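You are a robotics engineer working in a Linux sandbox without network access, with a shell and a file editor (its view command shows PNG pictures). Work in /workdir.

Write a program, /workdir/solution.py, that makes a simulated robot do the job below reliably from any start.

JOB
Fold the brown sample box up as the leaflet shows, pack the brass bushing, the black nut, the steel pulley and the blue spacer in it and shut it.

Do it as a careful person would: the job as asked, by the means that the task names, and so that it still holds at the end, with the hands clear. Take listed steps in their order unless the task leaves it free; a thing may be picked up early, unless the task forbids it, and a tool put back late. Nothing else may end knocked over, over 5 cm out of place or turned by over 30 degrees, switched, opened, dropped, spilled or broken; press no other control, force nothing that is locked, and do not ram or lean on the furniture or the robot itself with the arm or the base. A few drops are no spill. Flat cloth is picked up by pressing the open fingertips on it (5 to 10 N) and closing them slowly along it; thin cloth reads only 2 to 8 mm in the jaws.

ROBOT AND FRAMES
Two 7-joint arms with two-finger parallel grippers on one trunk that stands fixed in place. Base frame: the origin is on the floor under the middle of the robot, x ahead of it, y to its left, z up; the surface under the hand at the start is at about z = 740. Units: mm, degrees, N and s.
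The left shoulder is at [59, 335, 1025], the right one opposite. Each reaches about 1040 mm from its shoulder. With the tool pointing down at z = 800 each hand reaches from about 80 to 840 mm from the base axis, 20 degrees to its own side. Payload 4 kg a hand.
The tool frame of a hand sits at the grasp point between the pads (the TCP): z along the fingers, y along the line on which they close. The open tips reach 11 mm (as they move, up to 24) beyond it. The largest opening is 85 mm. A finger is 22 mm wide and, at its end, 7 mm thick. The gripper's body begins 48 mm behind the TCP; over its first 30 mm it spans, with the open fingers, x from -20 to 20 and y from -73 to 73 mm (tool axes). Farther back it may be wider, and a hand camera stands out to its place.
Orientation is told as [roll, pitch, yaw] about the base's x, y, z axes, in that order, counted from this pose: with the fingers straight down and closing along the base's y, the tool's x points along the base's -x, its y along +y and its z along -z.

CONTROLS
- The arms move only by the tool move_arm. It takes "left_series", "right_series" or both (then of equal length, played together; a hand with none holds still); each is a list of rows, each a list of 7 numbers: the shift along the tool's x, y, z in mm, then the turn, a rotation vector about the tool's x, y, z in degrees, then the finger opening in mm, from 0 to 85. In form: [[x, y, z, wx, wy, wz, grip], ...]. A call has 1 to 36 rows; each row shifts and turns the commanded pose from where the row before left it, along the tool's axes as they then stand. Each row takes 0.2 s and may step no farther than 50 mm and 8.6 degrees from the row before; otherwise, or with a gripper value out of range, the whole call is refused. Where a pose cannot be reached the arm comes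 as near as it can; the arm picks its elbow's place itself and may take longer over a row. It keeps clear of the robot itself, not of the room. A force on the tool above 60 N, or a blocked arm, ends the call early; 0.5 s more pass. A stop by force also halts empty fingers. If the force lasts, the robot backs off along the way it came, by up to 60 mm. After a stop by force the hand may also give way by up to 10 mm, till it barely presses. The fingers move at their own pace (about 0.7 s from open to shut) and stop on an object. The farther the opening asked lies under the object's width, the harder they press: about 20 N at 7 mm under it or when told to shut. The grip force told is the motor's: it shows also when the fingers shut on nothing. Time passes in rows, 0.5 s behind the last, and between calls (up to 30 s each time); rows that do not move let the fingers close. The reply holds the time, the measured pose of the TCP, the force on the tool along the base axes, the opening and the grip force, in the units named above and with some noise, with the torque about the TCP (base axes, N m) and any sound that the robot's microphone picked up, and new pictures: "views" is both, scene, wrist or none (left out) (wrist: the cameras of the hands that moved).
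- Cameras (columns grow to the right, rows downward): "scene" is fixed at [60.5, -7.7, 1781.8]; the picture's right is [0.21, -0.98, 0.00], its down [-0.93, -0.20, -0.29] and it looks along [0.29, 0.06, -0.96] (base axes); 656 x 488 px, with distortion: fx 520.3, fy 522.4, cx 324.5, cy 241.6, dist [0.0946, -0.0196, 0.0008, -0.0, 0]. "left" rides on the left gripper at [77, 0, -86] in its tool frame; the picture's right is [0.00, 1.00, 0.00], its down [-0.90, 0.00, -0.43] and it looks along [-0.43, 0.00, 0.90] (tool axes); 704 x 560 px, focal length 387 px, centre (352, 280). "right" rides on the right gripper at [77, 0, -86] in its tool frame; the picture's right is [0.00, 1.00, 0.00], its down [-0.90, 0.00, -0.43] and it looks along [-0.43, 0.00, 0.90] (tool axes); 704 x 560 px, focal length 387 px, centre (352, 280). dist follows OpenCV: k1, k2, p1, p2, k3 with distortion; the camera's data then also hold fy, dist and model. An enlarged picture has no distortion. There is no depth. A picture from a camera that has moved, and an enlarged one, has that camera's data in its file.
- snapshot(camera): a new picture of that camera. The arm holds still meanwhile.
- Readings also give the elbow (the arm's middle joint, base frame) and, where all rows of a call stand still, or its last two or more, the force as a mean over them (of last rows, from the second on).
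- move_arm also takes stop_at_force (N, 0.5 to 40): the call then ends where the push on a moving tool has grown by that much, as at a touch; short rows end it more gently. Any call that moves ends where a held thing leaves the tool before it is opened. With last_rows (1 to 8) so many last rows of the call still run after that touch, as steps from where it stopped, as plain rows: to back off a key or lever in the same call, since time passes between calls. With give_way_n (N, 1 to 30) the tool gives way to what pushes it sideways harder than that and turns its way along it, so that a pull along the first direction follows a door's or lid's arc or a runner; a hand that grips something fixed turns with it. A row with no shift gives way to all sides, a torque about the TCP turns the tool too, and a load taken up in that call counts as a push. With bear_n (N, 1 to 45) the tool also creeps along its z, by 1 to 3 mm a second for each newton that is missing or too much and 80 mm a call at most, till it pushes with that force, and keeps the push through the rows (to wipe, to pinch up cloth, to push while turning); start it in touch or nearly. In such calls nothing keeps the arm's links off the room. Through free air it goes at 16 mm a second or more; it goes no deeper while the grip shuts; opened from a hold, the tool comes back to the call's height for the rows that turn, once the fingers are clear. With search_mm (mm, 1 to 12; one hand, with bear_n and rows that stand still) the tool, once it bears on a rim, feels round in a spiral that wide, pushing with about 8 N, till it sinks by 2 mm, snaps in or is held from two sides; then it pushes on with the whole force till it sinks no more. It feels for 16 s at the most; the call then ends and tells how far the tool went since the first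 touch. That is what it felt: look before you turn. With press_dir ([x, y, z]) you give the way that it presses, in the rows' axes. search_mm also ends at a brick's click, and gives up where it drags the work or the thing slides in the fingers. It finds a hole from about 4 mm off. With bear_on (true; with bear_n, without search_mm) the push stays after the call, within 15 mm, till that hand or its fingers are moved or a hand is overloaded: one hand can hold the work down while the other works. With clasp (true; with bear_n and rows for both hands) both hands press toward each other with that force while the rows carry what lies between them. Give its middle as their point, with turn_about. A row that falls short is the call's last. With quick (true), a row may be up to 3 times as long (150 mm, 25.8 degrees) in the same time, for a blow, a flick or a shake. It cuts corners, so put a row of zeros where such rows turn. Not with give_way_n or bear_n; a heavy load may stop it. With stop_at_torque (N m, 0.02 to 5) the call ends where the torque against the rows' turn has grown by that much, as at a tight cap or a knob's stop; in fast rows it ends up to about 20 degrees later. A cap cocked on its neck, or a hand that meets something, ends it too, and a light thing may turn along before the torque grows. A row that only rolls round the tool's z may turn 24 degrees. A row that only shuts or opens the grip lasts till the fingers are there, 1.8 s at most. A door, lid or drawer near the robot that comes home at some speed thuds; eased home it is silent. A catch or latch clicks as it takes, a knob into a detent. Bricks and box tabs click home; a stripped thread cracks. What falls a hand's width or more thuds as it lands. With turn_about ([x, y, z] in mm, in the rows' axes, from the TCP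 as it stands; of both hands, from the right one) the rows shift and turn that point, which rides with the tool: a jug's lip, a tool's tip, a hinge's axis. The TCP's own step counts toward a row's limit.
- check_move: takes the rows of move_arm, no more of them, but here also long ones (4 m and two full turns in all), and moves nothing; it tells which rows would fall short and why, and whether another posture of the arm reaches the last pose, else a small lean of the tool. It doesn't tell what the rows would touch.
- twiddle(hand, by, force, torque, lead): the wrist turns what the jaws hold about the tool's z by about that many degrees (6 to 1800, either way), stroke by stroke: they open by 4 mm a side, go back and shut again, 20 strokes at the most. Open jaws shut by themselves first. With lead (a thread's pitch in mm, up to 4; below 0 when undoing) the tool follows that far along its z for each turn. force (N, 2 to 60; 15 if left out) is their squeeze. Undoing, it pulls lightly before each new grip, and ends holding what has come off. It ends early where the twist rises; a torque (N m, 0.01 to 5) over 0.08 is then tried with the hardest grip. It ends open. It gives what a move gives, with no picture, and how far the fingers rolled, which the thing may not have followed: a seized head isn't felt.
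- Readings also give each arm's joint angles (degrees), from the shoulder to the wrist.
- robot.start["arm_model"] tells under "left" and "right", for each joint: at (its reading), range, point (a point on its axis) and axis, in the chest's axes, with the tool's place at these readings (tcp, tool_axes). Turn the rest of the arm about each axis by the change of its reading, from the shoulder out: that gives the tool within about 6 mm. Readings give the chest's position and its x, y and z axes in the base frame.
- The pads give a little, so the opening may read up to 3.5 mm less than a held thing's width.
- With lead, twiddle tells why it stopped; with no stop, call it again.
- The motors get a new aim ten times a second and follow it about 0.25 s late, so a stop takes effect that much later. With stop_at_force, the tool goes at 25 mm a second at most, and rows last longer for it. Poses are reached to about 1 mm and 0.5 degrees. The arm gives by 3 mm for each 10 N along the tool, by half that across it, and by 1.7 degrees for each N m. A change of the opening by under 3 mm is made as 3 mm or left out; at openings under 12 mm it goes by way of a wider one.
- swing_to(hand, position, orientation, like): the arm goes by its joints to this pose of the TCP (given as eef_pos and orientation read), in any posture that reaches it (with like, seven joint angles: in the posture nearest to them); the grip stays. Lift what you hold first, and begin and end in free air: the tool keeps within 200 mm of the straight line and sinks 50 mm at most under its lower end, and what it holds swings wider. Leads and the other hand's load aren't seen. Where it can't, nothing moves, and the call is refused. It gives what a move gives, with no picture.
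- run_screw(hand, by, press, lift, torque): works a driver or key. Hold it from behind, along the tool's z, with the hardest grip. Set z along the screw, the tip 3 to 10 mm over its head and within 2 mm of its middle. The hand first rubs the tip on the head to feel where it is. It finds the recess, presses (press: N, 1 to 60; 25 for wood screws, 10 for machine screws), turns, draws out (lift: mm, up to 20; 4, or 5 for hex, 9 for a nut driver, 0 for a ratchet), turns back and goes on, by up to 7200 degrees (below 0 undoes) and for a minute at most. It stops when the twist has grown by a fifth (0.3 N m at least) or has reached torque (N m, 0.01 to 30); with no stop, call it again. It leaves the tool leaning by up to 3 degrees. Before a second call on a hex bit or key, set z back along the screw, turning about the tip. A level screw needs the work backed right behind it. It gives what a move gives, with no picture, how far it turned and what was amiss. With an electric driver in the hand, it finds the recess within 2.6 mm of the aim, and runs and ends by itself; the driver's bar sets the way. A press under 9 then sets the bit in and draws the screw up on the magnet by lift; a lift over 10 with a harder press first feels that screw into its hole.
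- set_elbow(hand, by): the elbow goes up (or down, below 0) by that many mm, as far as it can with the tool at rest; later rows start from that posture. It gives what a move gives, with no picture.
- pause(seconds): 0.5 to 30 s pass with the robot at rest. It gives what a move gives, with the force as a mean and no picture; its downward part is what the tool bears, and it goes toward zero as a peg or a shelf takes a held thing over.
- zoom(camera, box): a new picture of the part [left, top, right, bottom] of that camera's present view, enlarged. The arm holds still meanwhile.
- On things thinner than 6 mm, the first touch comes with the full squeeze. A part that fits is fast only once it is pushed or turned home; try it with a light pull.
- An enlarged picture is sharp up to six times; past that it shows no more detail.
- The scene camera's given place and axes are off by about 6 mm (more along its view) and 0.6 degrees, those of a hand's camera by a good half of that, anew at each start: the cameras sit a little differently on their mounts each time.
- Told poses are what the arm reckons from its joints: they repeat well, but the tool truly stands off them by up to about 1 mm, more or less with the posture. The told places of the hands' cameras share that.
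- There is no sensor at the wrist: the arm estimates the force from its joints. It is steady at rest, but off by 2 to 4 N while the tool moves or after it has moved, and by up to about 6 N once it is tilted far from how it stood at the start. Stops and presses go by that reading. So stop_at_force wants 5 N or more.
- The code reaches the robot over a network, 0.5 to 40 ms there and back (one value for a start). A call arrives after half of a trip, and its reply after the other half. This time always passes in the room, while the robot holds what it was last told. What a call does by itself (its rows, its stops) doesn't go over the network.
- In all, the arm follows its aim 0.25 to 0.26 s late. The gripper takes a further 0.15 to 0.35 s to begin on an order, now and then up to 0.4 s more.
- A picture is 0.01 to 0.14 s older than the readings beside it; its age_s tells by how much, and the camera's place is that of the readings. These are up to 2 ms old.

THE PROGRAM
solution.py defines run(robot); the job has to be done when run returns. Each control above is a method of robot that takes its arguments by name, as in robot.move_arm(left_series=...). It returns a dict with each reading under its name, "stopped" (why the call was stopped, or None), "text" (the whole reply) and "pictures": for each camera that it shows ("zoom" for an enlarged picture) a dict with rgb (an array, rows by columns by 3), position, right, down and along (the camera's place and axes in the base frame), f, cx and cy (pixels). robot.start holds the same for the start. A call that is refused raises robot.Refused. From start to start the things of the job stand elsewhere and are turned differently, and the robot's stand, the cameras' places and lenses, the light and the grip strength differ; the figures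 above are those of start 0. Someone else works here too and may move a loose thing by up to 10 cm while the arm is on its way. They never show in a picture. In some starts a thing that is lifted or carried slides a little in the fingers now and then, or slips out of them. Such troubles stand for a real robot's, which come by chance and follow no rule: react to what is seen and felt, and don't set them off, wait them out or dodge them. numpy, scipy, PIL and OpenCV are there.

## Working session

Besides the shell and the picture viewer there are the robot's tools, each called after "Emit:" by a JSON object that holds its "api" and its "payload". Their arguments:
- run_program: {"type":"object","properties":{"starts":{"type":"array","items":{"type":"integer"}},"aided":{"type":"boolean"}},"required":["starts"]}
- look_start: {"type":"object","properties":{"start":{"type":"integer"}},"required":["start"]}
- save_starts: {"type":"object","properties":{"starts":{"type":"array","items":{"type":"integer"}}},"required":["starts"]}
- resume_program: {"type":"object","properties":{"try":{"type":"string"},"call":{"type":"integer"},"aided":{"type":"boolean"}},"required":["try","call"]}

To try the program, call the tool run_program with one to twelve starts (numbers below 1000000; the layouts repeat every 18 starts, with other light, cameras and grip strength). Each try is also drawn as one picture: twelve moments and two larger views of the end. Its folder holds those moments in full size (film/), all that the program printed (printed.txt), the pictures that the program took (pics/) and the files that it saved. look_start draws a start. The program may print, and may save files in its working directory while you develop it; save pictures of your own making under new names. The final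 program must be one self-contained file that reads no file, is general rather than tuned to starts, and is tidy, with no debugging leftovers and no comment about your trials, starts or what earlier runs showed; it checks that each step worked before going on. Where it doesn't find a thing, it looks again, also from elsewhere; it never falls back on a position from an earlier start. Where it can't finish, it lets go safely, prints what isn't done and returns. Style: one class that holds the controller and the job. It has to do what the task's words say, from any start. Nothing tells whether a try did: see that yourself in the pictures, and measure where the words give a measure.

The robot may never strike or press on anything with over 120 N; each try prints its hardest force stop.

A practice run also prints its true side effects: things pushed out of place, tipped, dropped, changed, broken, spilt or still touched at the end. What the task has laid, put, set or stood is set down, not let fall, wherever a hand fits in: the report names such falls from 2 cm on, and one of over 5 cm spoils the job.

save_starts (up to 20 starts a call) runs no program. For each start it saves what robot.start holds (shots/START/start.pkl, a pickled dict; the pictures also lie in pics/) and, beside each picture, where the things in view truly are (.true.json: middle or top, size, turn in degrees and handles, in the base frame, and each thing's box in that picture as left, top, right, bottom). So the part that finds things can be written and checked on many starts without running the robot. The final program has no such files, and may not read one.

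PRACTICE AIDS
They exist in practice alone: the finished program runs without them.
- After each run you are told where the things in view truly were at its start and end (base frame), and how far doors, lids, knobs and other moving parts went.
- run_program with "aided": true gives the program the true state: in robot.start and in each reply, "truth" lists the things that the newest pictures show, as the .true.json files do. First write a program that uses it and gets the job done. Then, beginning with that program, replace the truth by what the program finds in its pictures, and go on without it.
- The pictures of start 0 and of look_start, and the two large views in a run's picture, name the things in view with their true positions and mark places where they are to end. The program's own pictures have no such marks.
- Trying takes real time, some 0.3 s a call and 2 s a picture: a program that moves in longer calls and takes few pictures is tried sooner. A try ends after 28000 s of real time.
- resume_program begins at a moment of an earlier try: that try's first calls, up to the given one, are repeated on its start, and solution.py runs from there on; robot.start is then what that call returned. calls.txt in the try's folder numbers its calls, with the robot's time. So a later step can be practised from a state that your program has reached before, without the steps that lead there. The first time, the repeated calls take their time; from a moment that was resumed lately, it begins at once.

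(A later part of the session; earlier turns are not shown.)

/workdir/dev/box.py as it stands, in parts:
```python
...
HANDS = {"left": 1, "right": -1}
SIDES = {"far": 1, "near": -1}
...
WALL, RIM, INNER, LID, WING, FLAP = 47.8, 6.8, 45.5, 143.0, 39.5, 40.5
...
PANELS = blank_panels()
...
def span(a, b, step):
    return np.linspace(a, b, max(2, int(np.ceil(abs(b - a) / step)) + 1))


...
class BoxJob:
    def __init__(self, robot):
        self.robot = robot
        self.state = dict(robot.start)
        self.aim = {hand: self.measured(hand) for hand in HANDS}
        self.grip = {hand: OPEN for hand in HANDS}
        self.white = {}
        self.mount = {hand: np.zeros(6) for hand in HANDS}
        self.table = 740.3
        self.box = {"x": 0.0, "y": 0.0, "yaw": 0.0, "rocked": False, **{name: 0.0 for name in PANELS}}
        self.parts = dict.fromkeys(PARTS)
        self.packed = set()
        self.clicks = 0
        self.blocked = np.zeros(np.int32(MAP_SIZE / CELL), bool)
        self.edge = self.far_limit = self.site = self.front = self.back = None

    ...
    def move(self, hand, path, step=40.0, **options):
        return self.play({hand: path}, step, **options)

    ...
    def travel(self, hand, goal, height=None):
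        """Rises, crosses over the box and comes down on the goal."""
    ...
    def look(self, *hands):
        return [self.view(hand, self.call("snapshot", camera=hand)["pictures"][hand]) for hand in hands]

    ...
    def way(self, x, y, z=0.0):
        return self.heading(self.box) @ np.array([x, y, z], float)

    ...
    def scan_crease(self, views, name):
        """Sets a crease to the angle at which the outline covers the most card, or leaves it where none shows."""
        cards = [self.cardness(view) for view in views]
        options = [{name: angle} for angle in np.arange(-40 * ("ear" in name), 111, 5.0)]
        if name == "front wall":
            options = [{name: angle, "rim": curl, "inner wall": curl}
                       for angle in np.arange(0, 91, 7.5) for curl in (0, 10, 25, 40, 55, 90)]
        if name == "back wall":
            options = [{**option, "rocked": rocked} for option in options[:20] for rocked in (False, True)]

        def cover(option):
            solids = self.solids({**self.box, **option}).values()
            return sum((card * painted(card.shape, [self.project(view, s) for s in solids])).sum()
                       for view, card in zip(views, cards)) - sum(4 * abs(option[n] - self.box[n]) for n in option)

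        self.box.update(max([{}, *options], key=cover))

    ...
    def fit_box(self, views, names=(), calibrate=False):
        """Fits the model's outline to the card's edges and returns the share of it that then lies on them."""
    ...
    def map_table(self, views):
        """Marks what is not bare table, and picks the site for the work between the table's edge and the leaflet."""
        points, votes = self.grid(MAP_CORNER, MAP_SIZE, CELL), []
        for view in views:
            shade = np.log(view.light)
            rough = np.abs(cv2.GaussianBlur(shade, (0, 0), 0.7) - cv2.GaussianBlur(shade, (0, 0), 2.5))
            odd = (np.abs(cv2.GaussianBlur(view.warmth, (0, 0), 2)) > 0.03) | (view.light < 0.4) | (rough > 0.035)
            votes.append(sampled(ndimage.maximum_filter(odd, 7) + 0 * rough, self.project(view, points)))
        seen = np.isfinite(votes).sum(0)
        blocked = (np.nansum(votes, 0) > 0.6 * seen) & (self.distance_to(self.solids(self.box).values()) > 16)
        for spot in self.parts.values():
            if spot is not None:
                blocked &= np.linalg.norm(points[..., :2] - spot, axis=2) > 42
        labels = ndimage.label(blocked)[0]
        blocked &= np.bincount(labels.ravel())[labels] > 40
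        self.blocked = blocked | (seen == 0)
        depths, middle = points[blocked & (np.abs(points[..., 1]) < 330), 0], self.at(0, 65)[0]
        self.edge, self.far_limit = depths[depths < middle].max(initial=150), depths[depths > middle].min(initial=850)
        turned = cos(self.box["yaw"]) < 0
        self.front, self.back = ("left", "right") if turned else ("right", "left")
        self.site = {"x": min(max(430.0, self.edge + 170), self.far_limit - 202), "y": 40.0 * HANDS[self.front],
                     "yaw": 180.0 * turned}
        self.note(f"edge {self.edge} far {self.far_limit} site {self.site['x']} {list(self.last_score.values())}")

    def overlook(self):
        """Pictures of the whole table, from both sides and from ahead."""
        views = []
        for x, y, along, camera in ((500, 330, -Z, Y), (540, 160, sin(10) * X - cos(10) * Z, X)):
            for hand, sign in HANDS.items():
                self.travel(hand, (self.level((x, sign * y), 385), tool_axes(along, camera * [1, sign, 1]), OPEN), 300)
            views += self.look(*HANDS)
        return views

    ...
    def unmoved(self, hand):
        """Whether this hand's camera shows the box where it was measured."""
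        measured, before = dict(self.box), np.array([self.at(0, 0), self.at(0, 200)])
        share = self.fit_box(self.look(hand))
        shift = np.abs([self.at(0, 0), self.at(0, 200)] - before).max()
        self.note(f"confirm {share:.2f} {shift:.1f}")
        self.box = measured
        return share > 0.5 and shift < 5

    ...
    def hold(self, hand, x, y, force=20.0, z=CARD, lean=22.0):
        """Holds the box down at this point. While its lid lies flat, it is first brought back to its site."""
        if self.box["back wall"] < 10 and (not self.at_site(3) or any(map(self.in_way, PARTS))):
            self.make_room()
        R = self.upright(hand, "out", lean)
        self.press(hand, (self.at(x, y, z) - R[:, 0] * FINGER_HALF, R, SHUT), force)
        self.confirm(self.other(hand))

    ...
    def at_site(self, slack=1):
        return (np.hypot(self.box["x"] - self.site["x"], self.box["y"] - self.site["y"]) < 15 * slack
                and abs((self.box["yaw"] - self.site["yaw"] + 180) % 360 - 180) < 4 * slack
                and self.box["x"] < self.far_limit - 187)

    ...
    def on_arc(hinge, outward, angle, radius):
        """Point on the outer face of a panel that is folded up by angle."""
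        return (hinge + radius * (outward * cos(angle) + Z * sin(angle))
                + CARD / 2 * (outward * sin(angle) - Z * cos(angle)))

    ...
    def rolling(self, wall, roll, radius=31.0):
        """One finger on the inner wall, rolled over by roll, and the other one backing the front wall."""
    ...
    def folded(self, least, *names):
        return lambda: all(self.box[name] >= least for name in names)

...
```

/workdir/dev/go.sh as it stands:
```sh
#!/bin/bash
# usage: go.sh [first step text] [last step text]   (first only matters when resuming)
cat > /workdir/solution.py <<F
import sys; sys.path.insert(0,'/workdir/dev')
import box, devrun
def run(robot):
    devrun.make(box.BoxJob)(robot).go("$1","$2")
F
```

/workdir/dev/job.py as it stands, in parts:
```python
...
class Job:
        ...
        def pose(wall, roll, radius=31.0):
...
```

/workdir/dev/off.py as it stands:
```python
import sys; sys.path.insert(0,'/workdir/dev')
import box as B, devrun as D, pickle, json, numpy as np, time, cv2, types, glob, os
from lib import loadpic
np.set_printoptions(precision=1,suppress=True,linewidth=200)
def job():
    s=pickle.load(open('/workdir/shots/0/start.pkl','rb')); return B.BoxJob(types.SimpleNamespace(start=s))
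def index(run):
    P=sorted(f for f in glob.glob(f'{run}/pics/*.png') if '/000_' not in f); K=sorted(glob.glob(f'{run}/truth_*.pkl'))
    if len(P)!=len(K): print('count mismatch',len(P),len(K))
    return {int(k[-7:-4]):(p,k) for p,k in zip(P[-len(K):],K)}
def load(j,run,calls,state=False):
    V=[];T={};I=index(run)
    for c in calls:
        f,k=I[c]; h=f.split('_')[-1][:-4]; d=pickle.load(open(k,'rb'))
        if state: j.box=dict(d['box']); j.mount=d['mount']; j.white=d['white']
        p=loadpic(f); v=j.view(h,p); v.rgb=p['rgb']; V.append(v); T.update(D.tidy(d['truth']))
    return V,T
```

```bash
cd /workdir; sed -n 800,1135p dev/box.py
```

```text
                return
            self.step("sliding the blank", lambda: self.at_site() or any(map(self.in_way, PARTS)), self.slide_blank)
        raise RuntimeError("there is no room for the work")

    def slide_blank(self):
        """Drags the blank with a fingertip on each end. The fingers slip on the card, so they go a third farther."""
        start, path = self.box, self.slide_path()
        ends = {self.front: (-110, -70, -30)[2 * (self.box["front wall"] + self.box["rim"] > 5):], self.back: (245, 200, 150, 110)}
        poses = {}
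        for hand, spots in ends.items():
            for y in spots:
                poses[hand] = []
                for box in path:
                    self.box = {**box, **{key: start[key] + (box[key] - start[key]) * 4 / 3 for key in self.site}}
                    poses[hand].append((self.at(0, y, CARD), self.upright(hand, "far", 10), SHUT))
                if all(self.reaches(hand, pose) and pose[0][0] > self.edge + 20 for pose in poses[hand]):
                    break
        self.box = start
        self.withdraw()
        self.press(self.front, poses[self.front][0], 10)
        self.confirm(self.back)
        self.press(self.back, poses[self.back][0], 10)
        sunk = {hand: self.here(hand)[0] - poses[hand][0][0] for hand in HANDS}
        self.box = path[-1]
        self.play({hand: [(tip + sunk[hand], R, SHUT) for tip, R, _ in poses[hand]] for hand in HANDS}, step=20)
        self.play({hand: [self.here(hand, Z * 20)] for hand in HANDS}, step=5)

    # ------------------------------------------------------------------ folding

    def pusher(self, hand, outward):
        """Pose of shut, upright fingers by the lower edge of their flat side, which faces against outward."""
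        R = self.upright(hand, "out" if abs(outward @ self.way(0, 1)) > 0.5 else "far")
        return lambda point: (point + outward * FINGER_HALF, R, SHUT)

    @staticmethod
    def on_arc(hinge, outward, angle, radius):
        """Point on the outer face of a panel that is folded up by angle."""
        return (hinge + radius * (outward * cos(angle) + Z * sin(angle))
                + CARD / 2 * (outward * sin(angle) - Z * cos(angle)))

    def crack(self, hand, hinge, outward, length, squeeze=13.0, top=42.0):
        """Lifts a flat panel by friction on its cut edge, so that its crease keeps a first bend.

        Returns how far the box gave way to the push."""
        pose = self.pusher(hand, outward)
        arc = lambda angle, inward: pose(self.on_arc(hinge, outward, angle, length) - outward * inward - Z * 2.5)
        given = lambda: squeeze - self.deflection(hand) @ outward
        self.travel(hand, pose(self.on_arc(hinge, outward, 0, length + 8) + Z * 8))
        self.move(hand, [arc(0, -8), arc(0, squeeze)], step=3)
        self.note(f"given {given():.1f}")
        squeeze += 2 * np.clip(given(), 0, 5)
        self.move(hand, [arc(0, squeeze)], step=3)
        self.move(hand, [arc(a, squeeze) for a in span(0, top, np.degrees(3 / length))], step=6)
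        shift = given()
        self.note(f"lifted {shift:.1f}")
        self.move(hand, [arc(a, squeeze) for a in span(top, top / 2, np.degrees(5 / length))] + [arc(top / 2, -10)], step=6)
        return shift

    def fold(self, hand, hinge, outward, length, rest, top):
        """Folds a panel that stands off the table at the angle rest over to the angle top."""
        pose = self.pusher(hand, outward)
        overlap = min(12.0, length * sin(rest))

        def at_angle(angle, squeeze=None):
            if angle >= 90:
                return pose(self.on_arc(hinge, outward, angle, length - 12))
            squeeze = np.interp(angle, [15, 45, 80], [8, 5, 0]) if squeeze is None else squeeze
            below = np.interp(angle, [55, 85], [overlap, 12])
            return pose(self.on_arc(hinge, outward, angle, length) - Z * below - outward * squeeze)

        outside = at_angle(rest, -14)
        if self.here(hand)[0][2] > self.table + 100:
            self.travel(hand, outside)
        self.move(hand, [outside], step=10)
        self.move(hand, [at_angle(a) for a in span(rest, top, min(4, np.degrees(6 / length)))], step=6)
        self.wait(6)
        self.note("folded")
        back = [at_angle(a, 0) for a in span(top, 0.6 * top - 18, np.degrees(7 / length))]
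        self.move(hand, back + [(back[-1][0] + outward * 8, *outside[1:])], step=10)

    def fold_panel(self, name, hand, hinge, outward, length, top, along=0.0):
        """Gives a flat panel its first bend and then folds it, further along its crease where that leaves more room."""
        rest = min(self.box[name], 70)
        if rest < 12:
            hinge, rest = hinge - 0.6 * outward * self.crack(hand, hinge, outward, length), 8
        self.box[name] = 0.58 * top
        self.fold(hand, hinge + self.way(0, along), outward, length, rest, top)
        self.withdraw(hand)

    def fold_side(self, side):
        sign = SIDES[side]
        self.hold(self.front, -sign * 35, -25, 38)
        self.fold_panel(f"{side} side", self.back, self.at(sign * SIDE_X, -12, CARD / 2), self.way(sign, 0), WALL, 164, 47)
        self.box.update({f"{side} side": 88, f"{side} front ear": -15, f"{side} back ear": -15})

    def fold_ears(self, end):
        hand, towards = (self.back, 1) if end == "back" else (self.front, -1)

        def at_angle(sign, angle, gap=0.0):
            along, normal = np.array([-sin(angle), cos(angle)]), np.array([cos(angle), sin(angle)])
            a, b = 36 * along + (CARD / 2 + np.abs(normal) @ [FINGER_HALF, FINGER_THICK] + gap) * normal
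            return self.at(sign * (SIDE_X + 2 + a), towards * (EAR_Y + b), 10), self.upright(hand, "far"), SHUT

        self.hold(self.other(hand), 0, -towards * 25)
        for side, sign in SIDES.items():
            name = f"{side} {end} ear"
            if self.box[name] < 70:
                first = min(self.box[name], -25)
                self.travel(hand, at_angle(sign, first, 15))
                self.box[name] = 93
                self.move(hand, [at_angle(sign, a) for a in span(first, 155, 10)], step=10)
                self.wait(6)
                self.move(hand, [at_angle(sign, a) for a in span(155, 70, 12)], step=12)
        self.withdraw(hand)

    def bend_front(self):
        """Gives the front wall a first bend. Its long strip buckles under more than a light push."""
        self.hold(self.back, 0, 30)
        hand, hinge, outward, length = self.front, self.at(0, -BASE_Y, CARD / 2), self.way(0, -1), WALL + RIM + INNER
        pose = self.pusher(hand, outward)
        arc = lambda angle, inward: pose(self.on_arc(hinge, outward, angle, length - inward) - Z * 2.5)
        self.travel(hand, pose(self.on_arc(hinge, outward, 0, length + 8) + Z * 8))
        self.move(hand, [arc(0, -7), arc(0, 2.5)], step=3)
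        squeeze = 8 - self.deflection(hand) @ outward
        self.note(f"squeeze {squeeze:.1f}")
        self.move(hand, [arc(0, squeeze)])
        self.move(hand, [arc(a, squeeze + (a / 19) ** 2) for a in (1.5, 3, *span(5, 42, 3.5))])
        self.peek(f"lifted {self.deflection(hand) @ outward:.1f}")
        self.wait(5)
        self.move(hand, [arc(a, squeeze) for a in span(42, 21, 4.5)] + [arc(18, -12)], step=6)
        self.box.update({"front wall": 10, "rim": 10, "inner wall": 5})

    def rolling(self, wall, roll, radius=31.0):
        """One finger on the inner wall, rolled over by roll, and the other one backing the front wall."""
        along = lambda angle: np.array([-cos(angle), sin(angle)])
        angle, lean = wall + roll, np.interp(roll, [0, 90, 160], [35, 20, 0])
        hinge = np.array([-BASE_Y, CARD / 2]) + WALL * along(wall) + RIM * along(wall + roll / 2)
        across = np.array([cos(lean), sin(lean)])
        inner = (hinge + CARD / 2 * along(angle - 90) + radius * along(angle)
                 - across * FINGER_THICK * np.interp(angle + lean, [170, 190], [1, 0]))
        outer = -BASE_Y - CARD / 2 - np.interp(roll, [70, 110], [10, 0])
        opening = np.clip((inner[0] - outer) / cos(lean), 0, 0.7 * roll)
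        y, z = inner - across * opening / 2
        return self.at(0, y, max(z, 4)), self.upright(self.front, "far", lean), opening

    def raise_front(self):
        """Brings the front wall upright, from wherever it rests. Returns how far the inner wall is then rolled."""
        hand, hinge = self.front, self.at(0, -BASE_Y, CARD / 2)
        if self.box["rim"] + self.box["inner wall"] < 60:
            self.travel(hand, self.rolling(0, 0, 62))
            self.move(hand, [self.rolling(0, 0, 40)] + [self.rolling(a, 0) for a in span(6, 90, 4)], step=6)
            return 0
        tip, R, opening = self.rolling(88, 100)
        swings = [turn(np.cross(Z, self.way(0, -1)), 88 - a) for a in span(np.clip(self.box["front wall"] - 10, 35, 80), 88, 4)]
        path = [(hinge + swing @ (tip - hinge), swing @ R, opening) for swing in swings]
        self.travel(hand, (path[0][0] - 45 * path[0][1][:, 2], *path[0][1:]))
        self.move(hand, path, step=8)
        return 100

    def pinching(self, opening, lean, height):
        """The outer finger against the top of the front wall and the inner one's tip at this height."""
        width = max(opening, 8 - 39 * sin(lean))
        z = height - width * sin(lean)
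        outer = np.array([-BASE_Y - CARD / 2 + (51 - z) * sin(lean) / cos(lean), z])
        y, z = outer + np.array([cos(lean), sin(lean)]) * width / 2
        return self.at(0, y, z), self.upright(self.front, "far", lean), opening

    def roll_front(self):
        """Rolls the inner wall over the ears and pinches it upright. Let off slowly, its tabs sink into their slots."""
        hand = self.front
        self.hold(self.back, 0, 30, 28)
        rolled = self.raise_front()
        self.box.update({"front wall": 90, "rim": 90, "inner wall": 90})
        self.move(hand, [self.rolling(np.interp(r, [45, 80, 120, 150], [90, 88, 88, 90]), r) for r in span(rolled, 155, 4)], step=10)
        stages = (32, -8, 8), (26, -8, 10), (21.5, -10, 12), (17.5, -14, 14), (12.5, -14, 15), (15.5, -14, 13)
        self.move(hand, [self.pinching(*stage) for stage in stages for _ in range(5)], step=3)
        self.move(hand, [self.pinching(15.5, -14 + 6 * t, 13 - 4 * t) for t in span(0, 1, 0.06)])
        self.peek("let off")
        self.move(hand, [self.here(hand, opening=30)] * 4 + [self.here(hand, Z * 80, 30)])
        self.press(hand, (self.at(0, -73, 52), self.upright(hand, "out"), SHUT), 18)

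    def fold_back(self):
        """Folds the back wall up by tipping the tray over it. The lid's weight then keeps the tray tipped."""
        self.hold(self.back, 0, 108, 30, lean=33)
        self.box["rocked"] = True
        self.fold_panel("back wall", self.front, self.at(0, BASE_Y, CARD / 2), self.way(0, -1), 2 * BASE_Y + CARD / 2, 93)

    def fold_wing(self, side):
        sign = SIDES[side]
        hand, held, cracked, along = (self.back, 172, 187, 35) if side == "far" else (self.front, 237, 222, -35)
        self.hold(self.other(hand), -sign * 35, held, 38)
        self.fold_panel(f"{side} wing", hand, self.at(sign * LID_X, cracked, CARD / 2), self.way(sign, 0), WING, 165, along)

    def fold_flap(self):
        self.hold(self.front, 0, 185, 38)
        self.fold_panel("flap", self.back, self.at(0, FLAP_Y, CARD / 2), self.way(0, 1), FLAP, 137)

    def on_lid(self, wall, lid, radius, out=0.0):
        """Point at radius from the lid's crease and out beyond its middle plane, for these two crease angles."""
        a = wall + lid
        return self.at(0, BASE_Y + WALL * cos(wall) + radius * cos(a) + out * sin(a),
                       CARD / 2 + WALL * sin(wall) + radius * sin(a) - out * cos(a))

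    def lower_tray(self):
        """Lifts the lid by its flap until the tray stands on the table again."""
        hand, flap, top = self.back, self.box["flap"], self.box["back wall"] + 3

        def pinch(wall, opening, depth=20.0):
            pull = np.interp(wall, [0, 6], [0, 3])
            tip = self.on_lid(wall, 0, LID + pull + (FLAP - depth) * cos(flap), -(FLAP - depth) * sin(flap))
            return tip, self.upright(hand, "far", 90 - flap - wall), opening

        self.travel(hand, pinch(0, 36, -20))
        self.confirm(self.front)
        if self.move(hand, [pinch(0, 36)], step=5, stop_at_force=10):
            raise InterruptedError("the fingers met something")
        self.move(hand, [pinch(0, SHUT)] * 5 + [pinch(a, SHUT) for a in span(0, top, 2)], step=10)
        self.box["rocked"] = False
        self.peek("lowered")
        self.move(hand, [pinch(top, 30)] * 4 + [pinch(top, 30, -25)], step=15)

    # ------------------------------------------------------------------ packing and shutting

    def pack(self, name):
        """Carries a part low over the table and round the open lid, lifts it over the wall and stands it in its place."""
        hand = self.pick(name)
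        x, y = self.local(self.parts[name])[:2]
        route = [(x, y)]
        if y > 60 and max(abs(x), y) > SIDE_X:
            beside = 160 if x > -40 or y > 310 else -220
            route += [(beside, y), (beside, 0)]
        nearest = np.array(route[-1]) * min(1, 140 / np.abs(route[-1]).max())
        low = [(self.at(*spot), OVER_TABLE) for spot in (*route, nearest)] if np.abs(nearest).max() > 139 else []
        self.carry(hand, name, low + [(self.at(*(nearest if low else route[0])), OVER_WALL)])
        R = self.here(hand)[1]
        R = turn(Z, -np.degrees(np.arctan2(R[1, 0], R[0, 0]))) @ R
        for _ in range(TRIES):
            self.carry(hand, name, [(self.at(*PARTS[name].slot), OVER_WALL)], R)
            if self.unmoved(self.other(hand)):
                break
            self.observe(hands=[self.other(hand)])
        self.carry(hand, name, [(self.at(*PARTS[name].slot), 34)])
        self.set_down(hand, CARD)
        self.packed.add(name)
        self.check_packed(self.look(hand))

    def check_packed(self, views):
        """Takes a part off the packed ones where it shows somewhere else than in its place in the box."""
        self.parts.update({name: self.at(*PARTS[name].slot)[:2] for name in self.packed})
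        for name, spot in self.find_parts(views, self.at(0, 0)[:2], 0.7).items():
            if name in self.packed and np.linalg.norm(spot - self.parts[name]) > 11:
                self.packed.discard(name)
                self.parts[name] = spot
        print("   ", self.last_score.values(), self.packed)  # dev

    def pack_next(self):
        """Packs one more part, first any that lies astray in the box."""
        loose = [name for name in PARTS if name not in self.packed]
        astray = [name for name in loose if np.abs(self.local(self.locate(name))).max() < SIDE_X]
        self.pack((astray or loose)[0])

    def lid_pusher(self, wall, lid, radius, lean, gap=0.0):
        """Fingertips on the outer face of the lid."""
        out = CARD / 2 + gap + 4.5 * abs(sin(wall + lid + lean))
        return self.on_lid(wall, lid, radius, out), self.upright(self.back, "far", lean), SHUT

    def shut(self):
        hand, wall, lid = self.back, self.box["back wall"], self.box["lid"]
        closing = lambda a: self.lid_pusher(90, a, 70 + a / 4, np.interp(a, [8, 50], [55, 30]))
        R = self.upright(self.front, "out", 6)
        guide = lambda y: (self.at(0, y, 54) + R[:, 0] * FINGER_HALF, R, SHUT)
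        self.hold(self.front, 0, -75, 12, 51, 20)
        self.travel(hand, self.lid_pusher(wall - 12, lid + 6, 170, 65, 10))
        self.move(hand, [self.lid_pusher(a, lid + 6, np.interp(a, [wall, wall + 25], [120, 70]), 55)
                         for a in span(wall - 8, 90, 4)] + [closing(a) for a in span(lid + 6, 40, 3)], step=12)
        self.move(self.front, [self.here(self.front, Z * 12)], step=6)
        self.move(self.front, [self.here(self.front, self.way(0, -40)), guide(-100)], step=15)
        self.move(hand, [closing(a) for a in span(40, 66, 3)], step=12)
        self.move(self.front, [guide(-65.5)], step=4)
        self.peek("guided")
        self.move(hand, [closing(a) for a in span(66, 77, 1.5)], step=12)
        self.move(self.front, [guide(-100)], step=6)
        self.move(hand, [closing(a) for a in span(77, 93, 1.5)], step=12)
        self.box.update({"back wall": 89, "lid": 91, "flap": 88, "far wing": 91, "near wing": 91})
        self.wait(6)
        self.note(f"pressed {self.deflection(hand)}")
        self.move(hand, [closing(a) for a in span(90, 60, 3)], step=12)

    # ------------------------------------------------------------------ the job

    def folded(self, least, *names):
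        return lambda: all(self.box[name] >= least for name in names)

    def steps(self):
        """The job in the leaflet's order: what is done, how to tell that it worked, how, and the creases that it moves."""
        sides = [f"{side} side" for side in SIDES]
        for side in SIDES:
            names = f"{side} side", f"{side} front ear", f"{side} back ear"
            yield f"folding the {side} side", self.folded(83, names[0]), partial(self.fold_side, side), *names
        for end in ("back", "front"):
            names = [f"{side} {end} ear" for side in SIDES]
            yield f"folding the {end} ears", self.folded(70, *names, *sides), partial(self.fold_ears, end), *names, *sides
        yield ("bending the front wall", lambda: 2 * self.box["front wall"] + self.box["rim"] > 16,
               self.bend_front, "front wall", "rim")
        yield "locking the front wall", lambda: self.clicks and self.box["front wall"] > 80, self.roll_front, "front wall", *sides
        yield "folding the back wall", lambda: self.box["rocked"] and self.box["back wall"] > 35, self.fold_back, "back wall"
        for side in SIDES:
            yield f"folding the {side} wing", self.folded(88, f"{side} wing"), partial(self.fold_wing, side), f"{side} wing"
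        yield "folding the flap", self.folded(65, "flap"), self.fold_flap, "flap"
        yield "lowering the tray", lambda: not self.box["rocked"], self.lower_tray, "back wall", "lid"
        for count in range(1, len(PARTS) + 1):
            yield f"packing part {count} of {len(PARTS)}", lambda count=count: len(self.packed) >= count, self.pack_next
        yield "shutting the lid", self.folded(83, "lid", "back wall", *sides), self.shut, "lid", "back wall", *sides

    def run(self):
        steps = list(self.steps())
        try:
            self.survey()
            self.make_room()
            while steps:
                self.step(*steps[0])
                steps.pop(0)
            print("The box is folded, packed and shut.")
        except (RuntimeError, InterruptedError, self.robot.Refused) as reason:
            print(f"Stopped: {reason}. Not done: {', '.join(step[0] for step in steps)}.")
            with suppress(InterruptedError, self.robot.Refused):
                self.let_go()
                self.withdraw()


def run(robot):
    BoxJob(robot).run()
```

```bash
cd /workdir; cat dev/devrun.py; cat dev/t14.py; ls; ls shots | tr '\n' ' '; nproc
```

```text
import sys, os, pickle, glob, numpy as np, time
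np.set_printoptions(precision=1, suppress=True, linewidth=220)
PIV={'front wall':(0,-76.7),'back wall':(0,76.7),'left side':(-81.6,0),'right side':(81.6,0)}
def short(n): return ''.join(w[0] for w in n.split()) if ' ' in n else n
def true_pose(T):
    b=T.get('brown sample box')
    if not b: return None
    A=[(0,0)]; Bp=[b['centre'][:2]]
    for k,p in PIV.items():
        if k in T: A.append(p); Bp.append(T[k]['pivot'][:2])
    A=np.array(A,float); Bp=np.array(Bp,float); yaw=np.radians(b['yaw'])
    if b['tilt']>3:
        if 'back wall' not in T: return None
        ax=T['back wall']['axis']; yaw=np.arctan2(ax[1],ax[0]); A=np.array([[0,76.7]]); Bp=np.array([T['back wall']['pivot'][:2]])
    elif len(A)>2:
        a=A-A.mean(0); c=Bp-Bp.mean(0); y2=np.arctan2((a[:,0]*c[:,1]-a[:,1]*c[:,0]).sum(),(a*c).sum())
        yaw+=np.clip((y2-yaw+np.pi)%(2*np.pi)-np.pi,-0.0087,0.0087)
    R=np.array([[np.cos(yaw),-np.sin(yaw)],[np.sin(yaw),np.cos(yaw)]])
    return np.array([*(Bp-A@R.T).mean(0),np.degrees(yaw)%360])
def true_angles(T):
    out={}
    for k,v in T.items():
        if 'now' not in v: continue
        out[k.replace('wall top','rim').replace('lid flap','flap').replace('lid wing','wing')]=v['now']
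    return out
def tidy(truth): return {t['name'].replace('brown sample box ',''):t for t in truth or []}
def make(Job):
  class Dev(Job):
    calls=0; clicks=0; shown={}; elbow=0; T={}; Tt=-1
    def call(s,name,**kw):
        r=Job.call(s,name,**kw); s.calls+=1
        if r.get('truth'):
            s.T={**s.T,**tidy(r['truth'])} if name=='snapshot' and s.Tt==s.calls-1 else tidy(r['truth']); s.Tt=s.calls
            if name=='snapshot': pickle.dump(dict(truth=r['truth'],box=dict(s.box),mount=s.mount,white=s.white),open(f'truth_{s.calls:03d}.pkl','wb'))
        if 'left_elbow' in r:
            e=max(r['left_elbow'][1],-r['right_elbow'][1]-60)
            if e>max(s.elbow,430): print('  !elbow',s.calls,r['left_elbow'],r['right_elbow']); s.elbow=e+10
        extra=[l for l in r['text'].split('\n') if l and not any(l.startswith(k) for k in('time','left_','right_','chest','left joints','right joints','hardest','stops so','stopped in'))]
        if name not in('snapshot','zoom') and (extra or (r['stopped'] and 'stop_at_force' not in kw)): print(f'  !{s.calls}',(r['stopped'] or '')[:90],*[e[:170] for e in extra])
        return r
    def swing(s,hand,pose):
        q0=np.array(s.state[hand+'_joint angles']); t0=s.state['time']; Job.swing(s,hand,pose); q1=np.array(s.state[hand+'_joint angles'])
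        A=[s.arm(hand,q0+t*(q1-q0)) for t in np.linspace(0,1,11)]
        T=np.array([a[0]+24*a[1][:,2] for a in A]); dev=T-np.linspace(T[0],T[-1],11)
        sag=min(T[0,2],T[-1,2])-T[:,2].min(); err=np.linalg.norm(s.measured(hand)[0]-s.aim[hand][0])
        if sag>40 or np.abs(dev[:,:2]).max()>110 or err>2.5: print(f'  !swing {s.calls} {hand} sag {sag:.0f} dev {np.abs(dev).max(0)} err {err:.1f} t {s.state["time"]-t0:.1f}',q1)
    def note(s,what):
        A=true_angles(s.T) if s.Tt==s.calls else {}
        ch={k:v for k,v in A.items() if abs(v-s.shown.get(k,0))>=1.5}; s.shown={**s.shown,**ch}
        p=true_pose(s.T) if s.Tt==s.calls else None
        e='' if p is None else 'err%s'%((np.array([s.box[k] for k in('x','y','yaw')])-p+180)%360-180)+(f" tilt{s.T['brown sample box']['tilt']}" if s.T['brown sample box']['tilt']>1 else '')
        F=' '.join(f"{h[0]}{np.round(s.force(h)).astype(int)}" for h in('left','right') if np.linalg.norm(s.force(h))>4.5)
        if what.startswith('confirm') and float(what.split()[1])>0.9 and float(what.split()[2])<1.5 and not ch: return
        if not what.startswith('seen'): e=''
        print(f'{s.calls} {what}:',*[f'{short(k)}={v:.0f}' for k,v in ch.items()],e,F)
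    def key(s): return '/workdir/dev/state/%.1f_%s.pkl'%(s.state['time'],'_'.join('%.0f'%v for v in s.state['left_joint angles'][:4]+s.state['right_joint angles'][:4]))
    def mark(s,name):
        os.makedirs('/workdir/dev/state',exist_ok=True)
        pickle.dump({k:v for k,v in s.__dict__.items() if k not in('robot','views')},open(s.key(),'wb'))
        print(f'== {name} @{s.calls} t={s.state["time"]:.0f}')
    def restore(s):
        if s.state['time']>0:
            vec=lambda k: np.array([float(v) for v in os.path.basename(k)[:-4].split('_')])
            me=vec(s.key())
            k=min(glob.glob('/workdir/dev/state/*.pkl'),key=lambda k:(round(np.abs(vec(k)-me).sum(),1),-os.path.getmtime(k)))
            if np.abs(vec(k)-me).sum()>0.5: print('restore mismatch',k,me)
            s.__dict__.update(pickle.load(open(k,'rb'))); return True
    resumed=False; first=None; last=None
    def survey(s):
        if not s.resumed: Job.survey(s)
    def make_room(s):
        if s.resumed and s.first: s.resumed=False; return
        Job.make_room(s)
    def steps(s):
        L=list(Job.steps(s)); ix=lambda k,d: [i for i,x in enumerate(L) if k in x[0]][0] if k else d
        return L[ix(s.first,0):ix(s.last,len(L)-1)+1]
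    def go(s,first,last):
        if not os.path.exists('/workdir/dev/LOUD'): sys.stdout=open('log.txt','w',buffering=1)
        t0=time.time(); r=bool(s.restore()); s.resumed=r; s.first=first if r else None; s.last=last
        s.run(); s.mark('end'); print('real',round(time.time()-t0),'cpu',round(time.process_time()))
    def peek(s,what):
        if PEEK: s.call('snapshot',camera='scene'); s.note(what)
    def compare(s,names,share):
        A=true_angles(s.T); sg=np.cos(np.radians(s.box['yaw']))>0
        tn=lambda n: n.replace('far','right' if sg else 'left').replace('near','left' if sg else 'right')
        s.note(f'seen {share:.2f} '+' '.join(f"{short(n)}:{s.box[n]:.0f}/{A.get(tn(n),np.nan):.0f}" for n in names))
    def part_note(s,n):
        p=s.parts[n]; print(s.calls,'  part',n[-4:],s.last_score[n],None if p is None else (p-s.T[n]['centre'][:2] if n in s.T else p))
  return Dev
PEEK=os.path.exists('/workdir/dev/PEEK')
from off import *
j=job()
for run in ('061_start25','061_start19','061_start22'):
    r='/workdir/runs/'+run; V,T=load(j,r,[17,18],True); j.mount=pickle.load(open(r+'/truth_021.pkl','rb'))['mount']
    V,T=load(j,r,[11,12])
    for v,y in zip(V,(330,-400)):
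        xs=np.arange(150,330,1.); P=np.stack([xs,0*xs+y,0*xs+740.3],-1); L=B.sampled(v.light,j.project(v,P))
        print(run,y,xs[np.nanargmax(np.diff(L))]+.5)
d=pickle.load(open('/workdir/runs/061_start25/truth_151.pkl','rb')); print(D.true_pose(D.tidy(d['truth'])))
for i in range(18):
    T={}
    for c in('scene','left','right'): T.update(D.tidy(json.load(open(f'/workdir/shots/{i}/pics/000_{c}.true.json'))['things']))
    s=pickle.load(open(f'/workdir/shots/{i}/start.pkl','rb')); p=s['pictures']['scene']
    xs=np.arange(120,420,2.); E=[]
    for y in (-450,-400,400,450,-350,350):
        P=np.stack([xs,0*xs+y,0*xs+740.3],-1)-p['position']; A=np.array([p['right'],p['down'],p['along']]); q=P@A.T; u=q[:,:2]/q[:,2:]; u=u*(1+.09*(u**2).sum(1,keepdims=True))*p['f']+[p['cx'],p['cy']]
        L=B.sampled(p['rgb'].mean(2),u); 
        if np.isfinite(L).sum()>20: E.append(xs[np.nanargmax(L[3:]-L[:-3])]+3)
    L=T.get('leaflet'); print(i,np.median(E),L and (L['centre'][:2],L['yaw'],round(L['centre'][0]-97-215*abs(np.sin(np.radians(L['yaw']+90))))))
dev
pics
runs
shots
solution.py
start0
0 1 10 11 12 13 14 15 16 17 18 19 2 20 21 22 23 24 25 26 27 28 29 3 30 31 32 33 34 35 36 37 4 5 6 7 8 9 2
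```

```bash
cd /workdir/dev; cat off.py; sed -i 's/^for run in (.061_start25.*$/for run in ():/' t14.py; python t14.py 2>&1 | tail -22
```

```text
import sys; sys.path.insert(0,'/workdir/dev')
import box as B, devrun as D, pickle, json, numpy as np, time, cv2, types, glob, os
from lib import loadpic
np.set_printoptions(precision=1,suppress=True,linewidth=200)
def job():
    s=pickle.load(open('/workdir/shots/0/start.pkl','rb')); return B.BoxJob(types.SimpleNamespace(start=s))
def index(run):
    P=sorted(f for f in glob.glob(f'{run}/pics/*.png') if '/000_' not in f); K=sorted(glob.glob(f'{run}/truth_*.pkl'))
    if len(P)!=len(K): print('count mismatch',len(P),len(K))
    return {int(k[-7:-4]):(p,k) for p,k in zip(P[-len(K):],K)}
def load(j,run,calls,state=False):
    V=[];T={};I=index(run)
    for c in calls:
        f,k=I[c]; h=f.split('_')[-1][:-4]; d=pickle.load(open(k,'rb'))
        if state: j.box=dict(d['box']); j.mount=d['mount']; j.white=d['white']
        p=loadpic(f); v=j.view(h,p); v.rgb=p['rgb']; V.append(v); T.update(D.tidy(d['truth']))
    return V,T
[409.7  39.3 179. ]
0 181.0 ([690.0, 98.0], -92.0, 585)
1 157.0 None
2 174.0 ([656.0, 48.0], -89.0, 555)
3 235.0 None
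4 181.0 None
5 315.0 None
6 297.0 ([734.0, 22.0], -89.0, 633)
7 283.0 None
8 288.0 None
9 276.0 None
10 289.0 None
11 285.0 None
12 238.0 None
13 359.0 None
14 284.0 None
15 236.0 ([721.0, 32.0], -84.0, 602)
16 234.0 None
17 377.0 None
```

```bash
cd /workdir; ls runs | tail -12; cat runs/061_start25/log.txt | head -120
```

```text
057_start9
058_start9
059_start9
060_start2
061_start19
061_start22
061_start24
061_start25
061_start27
061_start32
062_start19
063_start25cat: runs/061_start25/log.txt: No such file or directory
```

```bash
cd /workdir; grep -h -o "heard: [a-z, ]*" runs/*/printed.txt | sort | uniq -c; cut -c1-170 runs/061_start19/printed.txt | head -90
```

```text
     11 heard: click, click
  !elbow 1 [255.0, 470.1, 1370.9] [264.0, -391.9, 1387.9]
18 seen 0.99 : err[-0.4  0.6 -0.4] 
18 edge 244.0 far 652.0 site 430.0 [1.21, 1.1, 1.08, 0.9]:  
== setting the brass bushing aside @18 t=47
21   part hing 1.06 [ 0.5 -2.5]
23   part hing 0.96 [-0.5 -2. ]
26 width 25.3:  
30 down 4.5 w 25.3:  
33   part hing 1.1 [-0.5 -1. ]
37 seen 0.99 : err[-0.6  0.5 -0.4] 
== setting the black nut aside @37 t=74
40   part  nut 1.17 [ 0.  -1.5]
42   part  nut 1.15 [ 0.5 -2.5]
45 width 40.0:  
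49 down 3.6 w 40.0:  
52   part  nut 1.15 [-0.5 -1. ]
56 seen 0.99 : err[-0.5  0.5 -0.4] 
== setting the blue spacer aside @56 t=99
59   part acer 1.23 [-0.5  2.5]
61   part acer 1.21 [0. 3.]
64 width 42.1:  
68 down 2.8 w 42.1:  
71   part acer 1.28 [0.5 1.5]
75 seen 0.99 : err[-0.6  0.6 -0.4] 
== sliding the blank @75 t=124
80 press 4.3 tip -0.7:  l[-3  0  8]
87 press 6.2 tip -1.4:  l[-2  0  8] r[-3  0 11]
95 seen 1.00 : err[-0.6  0.3 -0.2] 
== folding the far side @95 t=155
101 press 17.8 tip -1.4:  l[-7  3 39]
106 given 0.5: ls=2  l[-8  2 39] r[20  2 -1]
108 lifted 6.6: ls=52  l[-8  2 39] r[11 -1  3]
113 folded: ls=151 lbe=-45 lfe=-45  l[-7  2 38] r[ 4 -2 10]
120 seen 1.00 fs:88/88 ffe:-21/-20 fbe:-21/nan: lfe=-20 ls=88 err[-0.4  0.7  0.2] 
== folding the near side @120 t=222
126 press 19.5 tip -1.5: lbe=-20  l[-8  6 38]
131 given 4.0:  l[-3  2 34] r[-16  -2   7]
133 lifted 10.9: rs=42  l[ 4  0 30] r[-18  -3   7]
138 folded: rs=151 rbe=-46 rfe=-46  l[ 4  0 30] r[-4  0 11]
145 seen 0.99 ns:89/88 nfe:-21/-21 nbe:-21/-21: rfe=-21 rs=88 rbe=-21 err[-0.6  0.7 -0.1] 
== folding the back ears @145 t=294
151 press 10.4 tip -1.3:  l[-5  3 22]
170 seen 1.00 fbe:92/nan nbe:91/nan fs:84/83 ns:84/84: rs=84 ls=83 err[-0.4  0.5 -0. ] 
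== folding the front ears @170 t=362
176 press 12.0 tip -1.7: lbe=93 rbe=93  r[-5 -5 22]
195 seen 0.99 ffe:93/92 nfe:95/93 fs:82/82 ns:85/84: rfe=93 lfe=92 ls=82 err[-0.   0.4 -0.3] 
== bending the front wall @195 t=432
201 press 10.1 tip -1.7:  r[-4 -4 21]
206 squeeze 5.3:  l[0 6 6] r[-4 -3 20]
216 seen 0.99 fw:0/0 rim:24/19: rim=19 err[-0.1  0.4 -0.2] 
== locking the front wall @216 t=491
222 press 14.7 tip -1.8:  r[-6 -6 26]
223 confirm 0.73 5.9:  r[-6 -6 26]
Interrupted while locking the front wall: the box has moved
231 seen 0.99 fw:1/0 fs:82/82 ns:85/84: err[-0.1  0.5 -0.2] 
== locking the front wall @231 t=523
237 press 14.7 tip -1.7:  r[-7 -5 26]
  !243 stopped in row 36 (left hand): the held thing left the tool; the commanded pose is now the
  !248 stopped in row 12 (left hand): the held thing left the tool; the commanded pose is now the
257 press 9.2 tip -1.6: iw=87 rim=37 fw=48 ls=90 rs=90  l[-3  0 17] r[-5 -3 26]
263 seen 0.99 fw:48/47 fs:89/89 ns:89/89: iw=70 rim=33 err[-0.3  0.7  0.1] 
== locking the front wall @263 t=610
269 press 15.3 tip -1.7:  r[-5 -4 28]
270 confirm 0.84 0.4:  r[-5 -4 28]
  !275 stopped in row 15 (left hand): the held thing left the tool; the commanded pose is now the
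  !279 stopped in row 13 (left hand): the held thing left the tool; the commanded pose is now the
288 press 10.1 tip -1.5: iw=88 rim=36  l[-2  0 18] r[-3 -4 26]
294 seen 0.99 fw:49/48 fs:89/89 ns:89/89: iw=72 rim=33 err[-0.4  0.4  0.1] 
== locking the front wall @294 t=693
300 press 14.4 tip -1.5:  r[-6 -6 27]
  !309 stopped in row 13 (left hand): the held thing left the tool; the commanded pose is now the
318 press 9.6 tip -1.5: iw=87 rim=36 fw=50  l[-4  1 19] r[-4 -4 24]
324 seen 0.99 fw:51/50 fs:89/89 ns:89/89: iw=72 rim=33 err[-0.6  0.5 -0.1] 
== locking the front wall @324 t=774
330 press 15.3 tip -1.4:  r[-6 -7 27]
331 confirm 0.84 0.8:  r[-6 -7 27]
  !339 stopped in row 11 (left hand): the held thing left the tool; the commanded pose is now the
348 press 10.0 tip -1.6: iw=87 rim=36  l[-3  0 18] r[-4 -3 24]
354 seen 0.99 fw:50/50 fs:89/89 ns:89/89: iw=73 rim=33 err[-0.2  0.7 -0.1] 
Stopped: locking the front wall didn't work. Not done: locking the front wall, folding the back wall, folding the far wing, folding the near wing, folding the flap, lower
== end @360 t=865
real 1433 cpu 25
```

```bash
cd /workdir/dev; cp box.py box_v3.py; python - <<'E'
import re
s=open('box.py').read()
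def rep(a,b,n=1):
    global s
    assert s.count(a)==n,(a,s.count(a)); s=s.replace(a,b)
# sides further
rep("self.way(sign, 0), WALL, 164, 47)","self.way(sign, 0), WALL, 174, 47)")
rep('''{f"{side} side": 88, f"{side} front ear": -15, f"{side} back ear": -15}''','''{f"{side} side": 93, f"{side} front ear": -38, f"{side} back ear": -38}''')
rep('np.arange(-40 * ("ear" in name), 111, 5.0)','np.arange(-60 * ("ear" in name), 111, 5.0)')
rep('self.folded(83, names[0])','self.folded(88, names[0])')
rep('first = min(self.box[name], -25)','first = min(self.box[name], -30)')
# dwell in the roll
rep('''        self.move(hand, [self.rolling(np.interp(r, [45, 80, 120, 150], [90, 88, 88, 90]), r) for r in span(rolled, 155, 4)], step=10)
''','''        rolls = sorted([*span(rolled, 155, 4), *[110, 130, 155] * 12])
        self.move(hand, [self.rolling(np.interp(r, [45, 80, 120, 150], [90, 88, 88, 90]), r) for r in rolls], step=10)
''')
# confirm with loose creases
rep("share = self.fit_box(self.look(hand))","share = self.fit_box(self.look(hand), [name for name in PANELS if self.box[name]])")
# site window
rep('''        self.site = {"x": min(max(430.0, self.edge + 170), self.far_limit - 202), "y": 40.0 * HANDS[self.front],
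                     "yaw": 180.0 * turned}
''','''        self.site = {"y": 40.0 * HANDS[self.front], "yaw": 180.0 * turned}
        self.pick_site(110, 190)
''')
rep('''    def overlook(self):''','''    def pick_site(self, near, far):
        """Picks the site for work that needs so much table on the near side of the box's middle and so much beyond it."""
        easy = min(max(430.0, self.edge + 170), self.far_limit - 202)
        self.site["x"] = min(max(easy, self.edge + near + 12), self.far_limit - far - 12)
        self.bounds = min(self.edge + near, self.site["x"] - 12), self.far_limit - far

    def overlook(self):''')
rep('''"""Marks what is not bare table, and picks the site for the work between the table's edge and the leaflet."""''','''"""Marks what is not bare table, and finds the room between the table's edge and the leaflet."""''')
rep("self.edge = self.far_limit = self.site = self.front","self.edge = self.far_limit = self.site = self.bounds = self.front")
rep('''and self.box["x"] < self.far_limit - 187)''','''and self.bounds[0] < self.box["x"] < self.bounds[1])''')
rep('''        sign = SIDES[side]
        self.hold(self.front, -sign * 35, -25, 38)
''','''        sign = SIDES[side]
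        self.pick_site(*((110, 190) if side == "far" else (134, 145)))
        self.hold(self.front, -sign * 35, -25, 38)
        self.pick_site(122, 178)
''')
rep('''        self.travel(hand, pose(self.on_arc(hinge, outward, 0, length + 8) + Z * 8))
        self.move(hand, [arc(0, -8), arc(0, squeeze)], step=3)''','''        self.travel(hand, pose(self.on_arc(hinge, outward, 0, length + 5) + Z * 8))
        self.move(hand, [arc(0, -5), arc(0, squeeze)], step=3)''')
open('box.py','w').write(s)
E
cd ..
dev/go.sh; cat solution.py; ls dev/PEEK dev/LOUD
```

```text
import sys; sys.path.insert(0,'/workdir/dev')
import box, devrun
def run(robot):
    devrun.make(box.BoxJob)(robot).go("","")ls: cannot access 'dev/PEEK': No such file or directory
ls: cannot access 'dev/LOUD': No such file or directory
```

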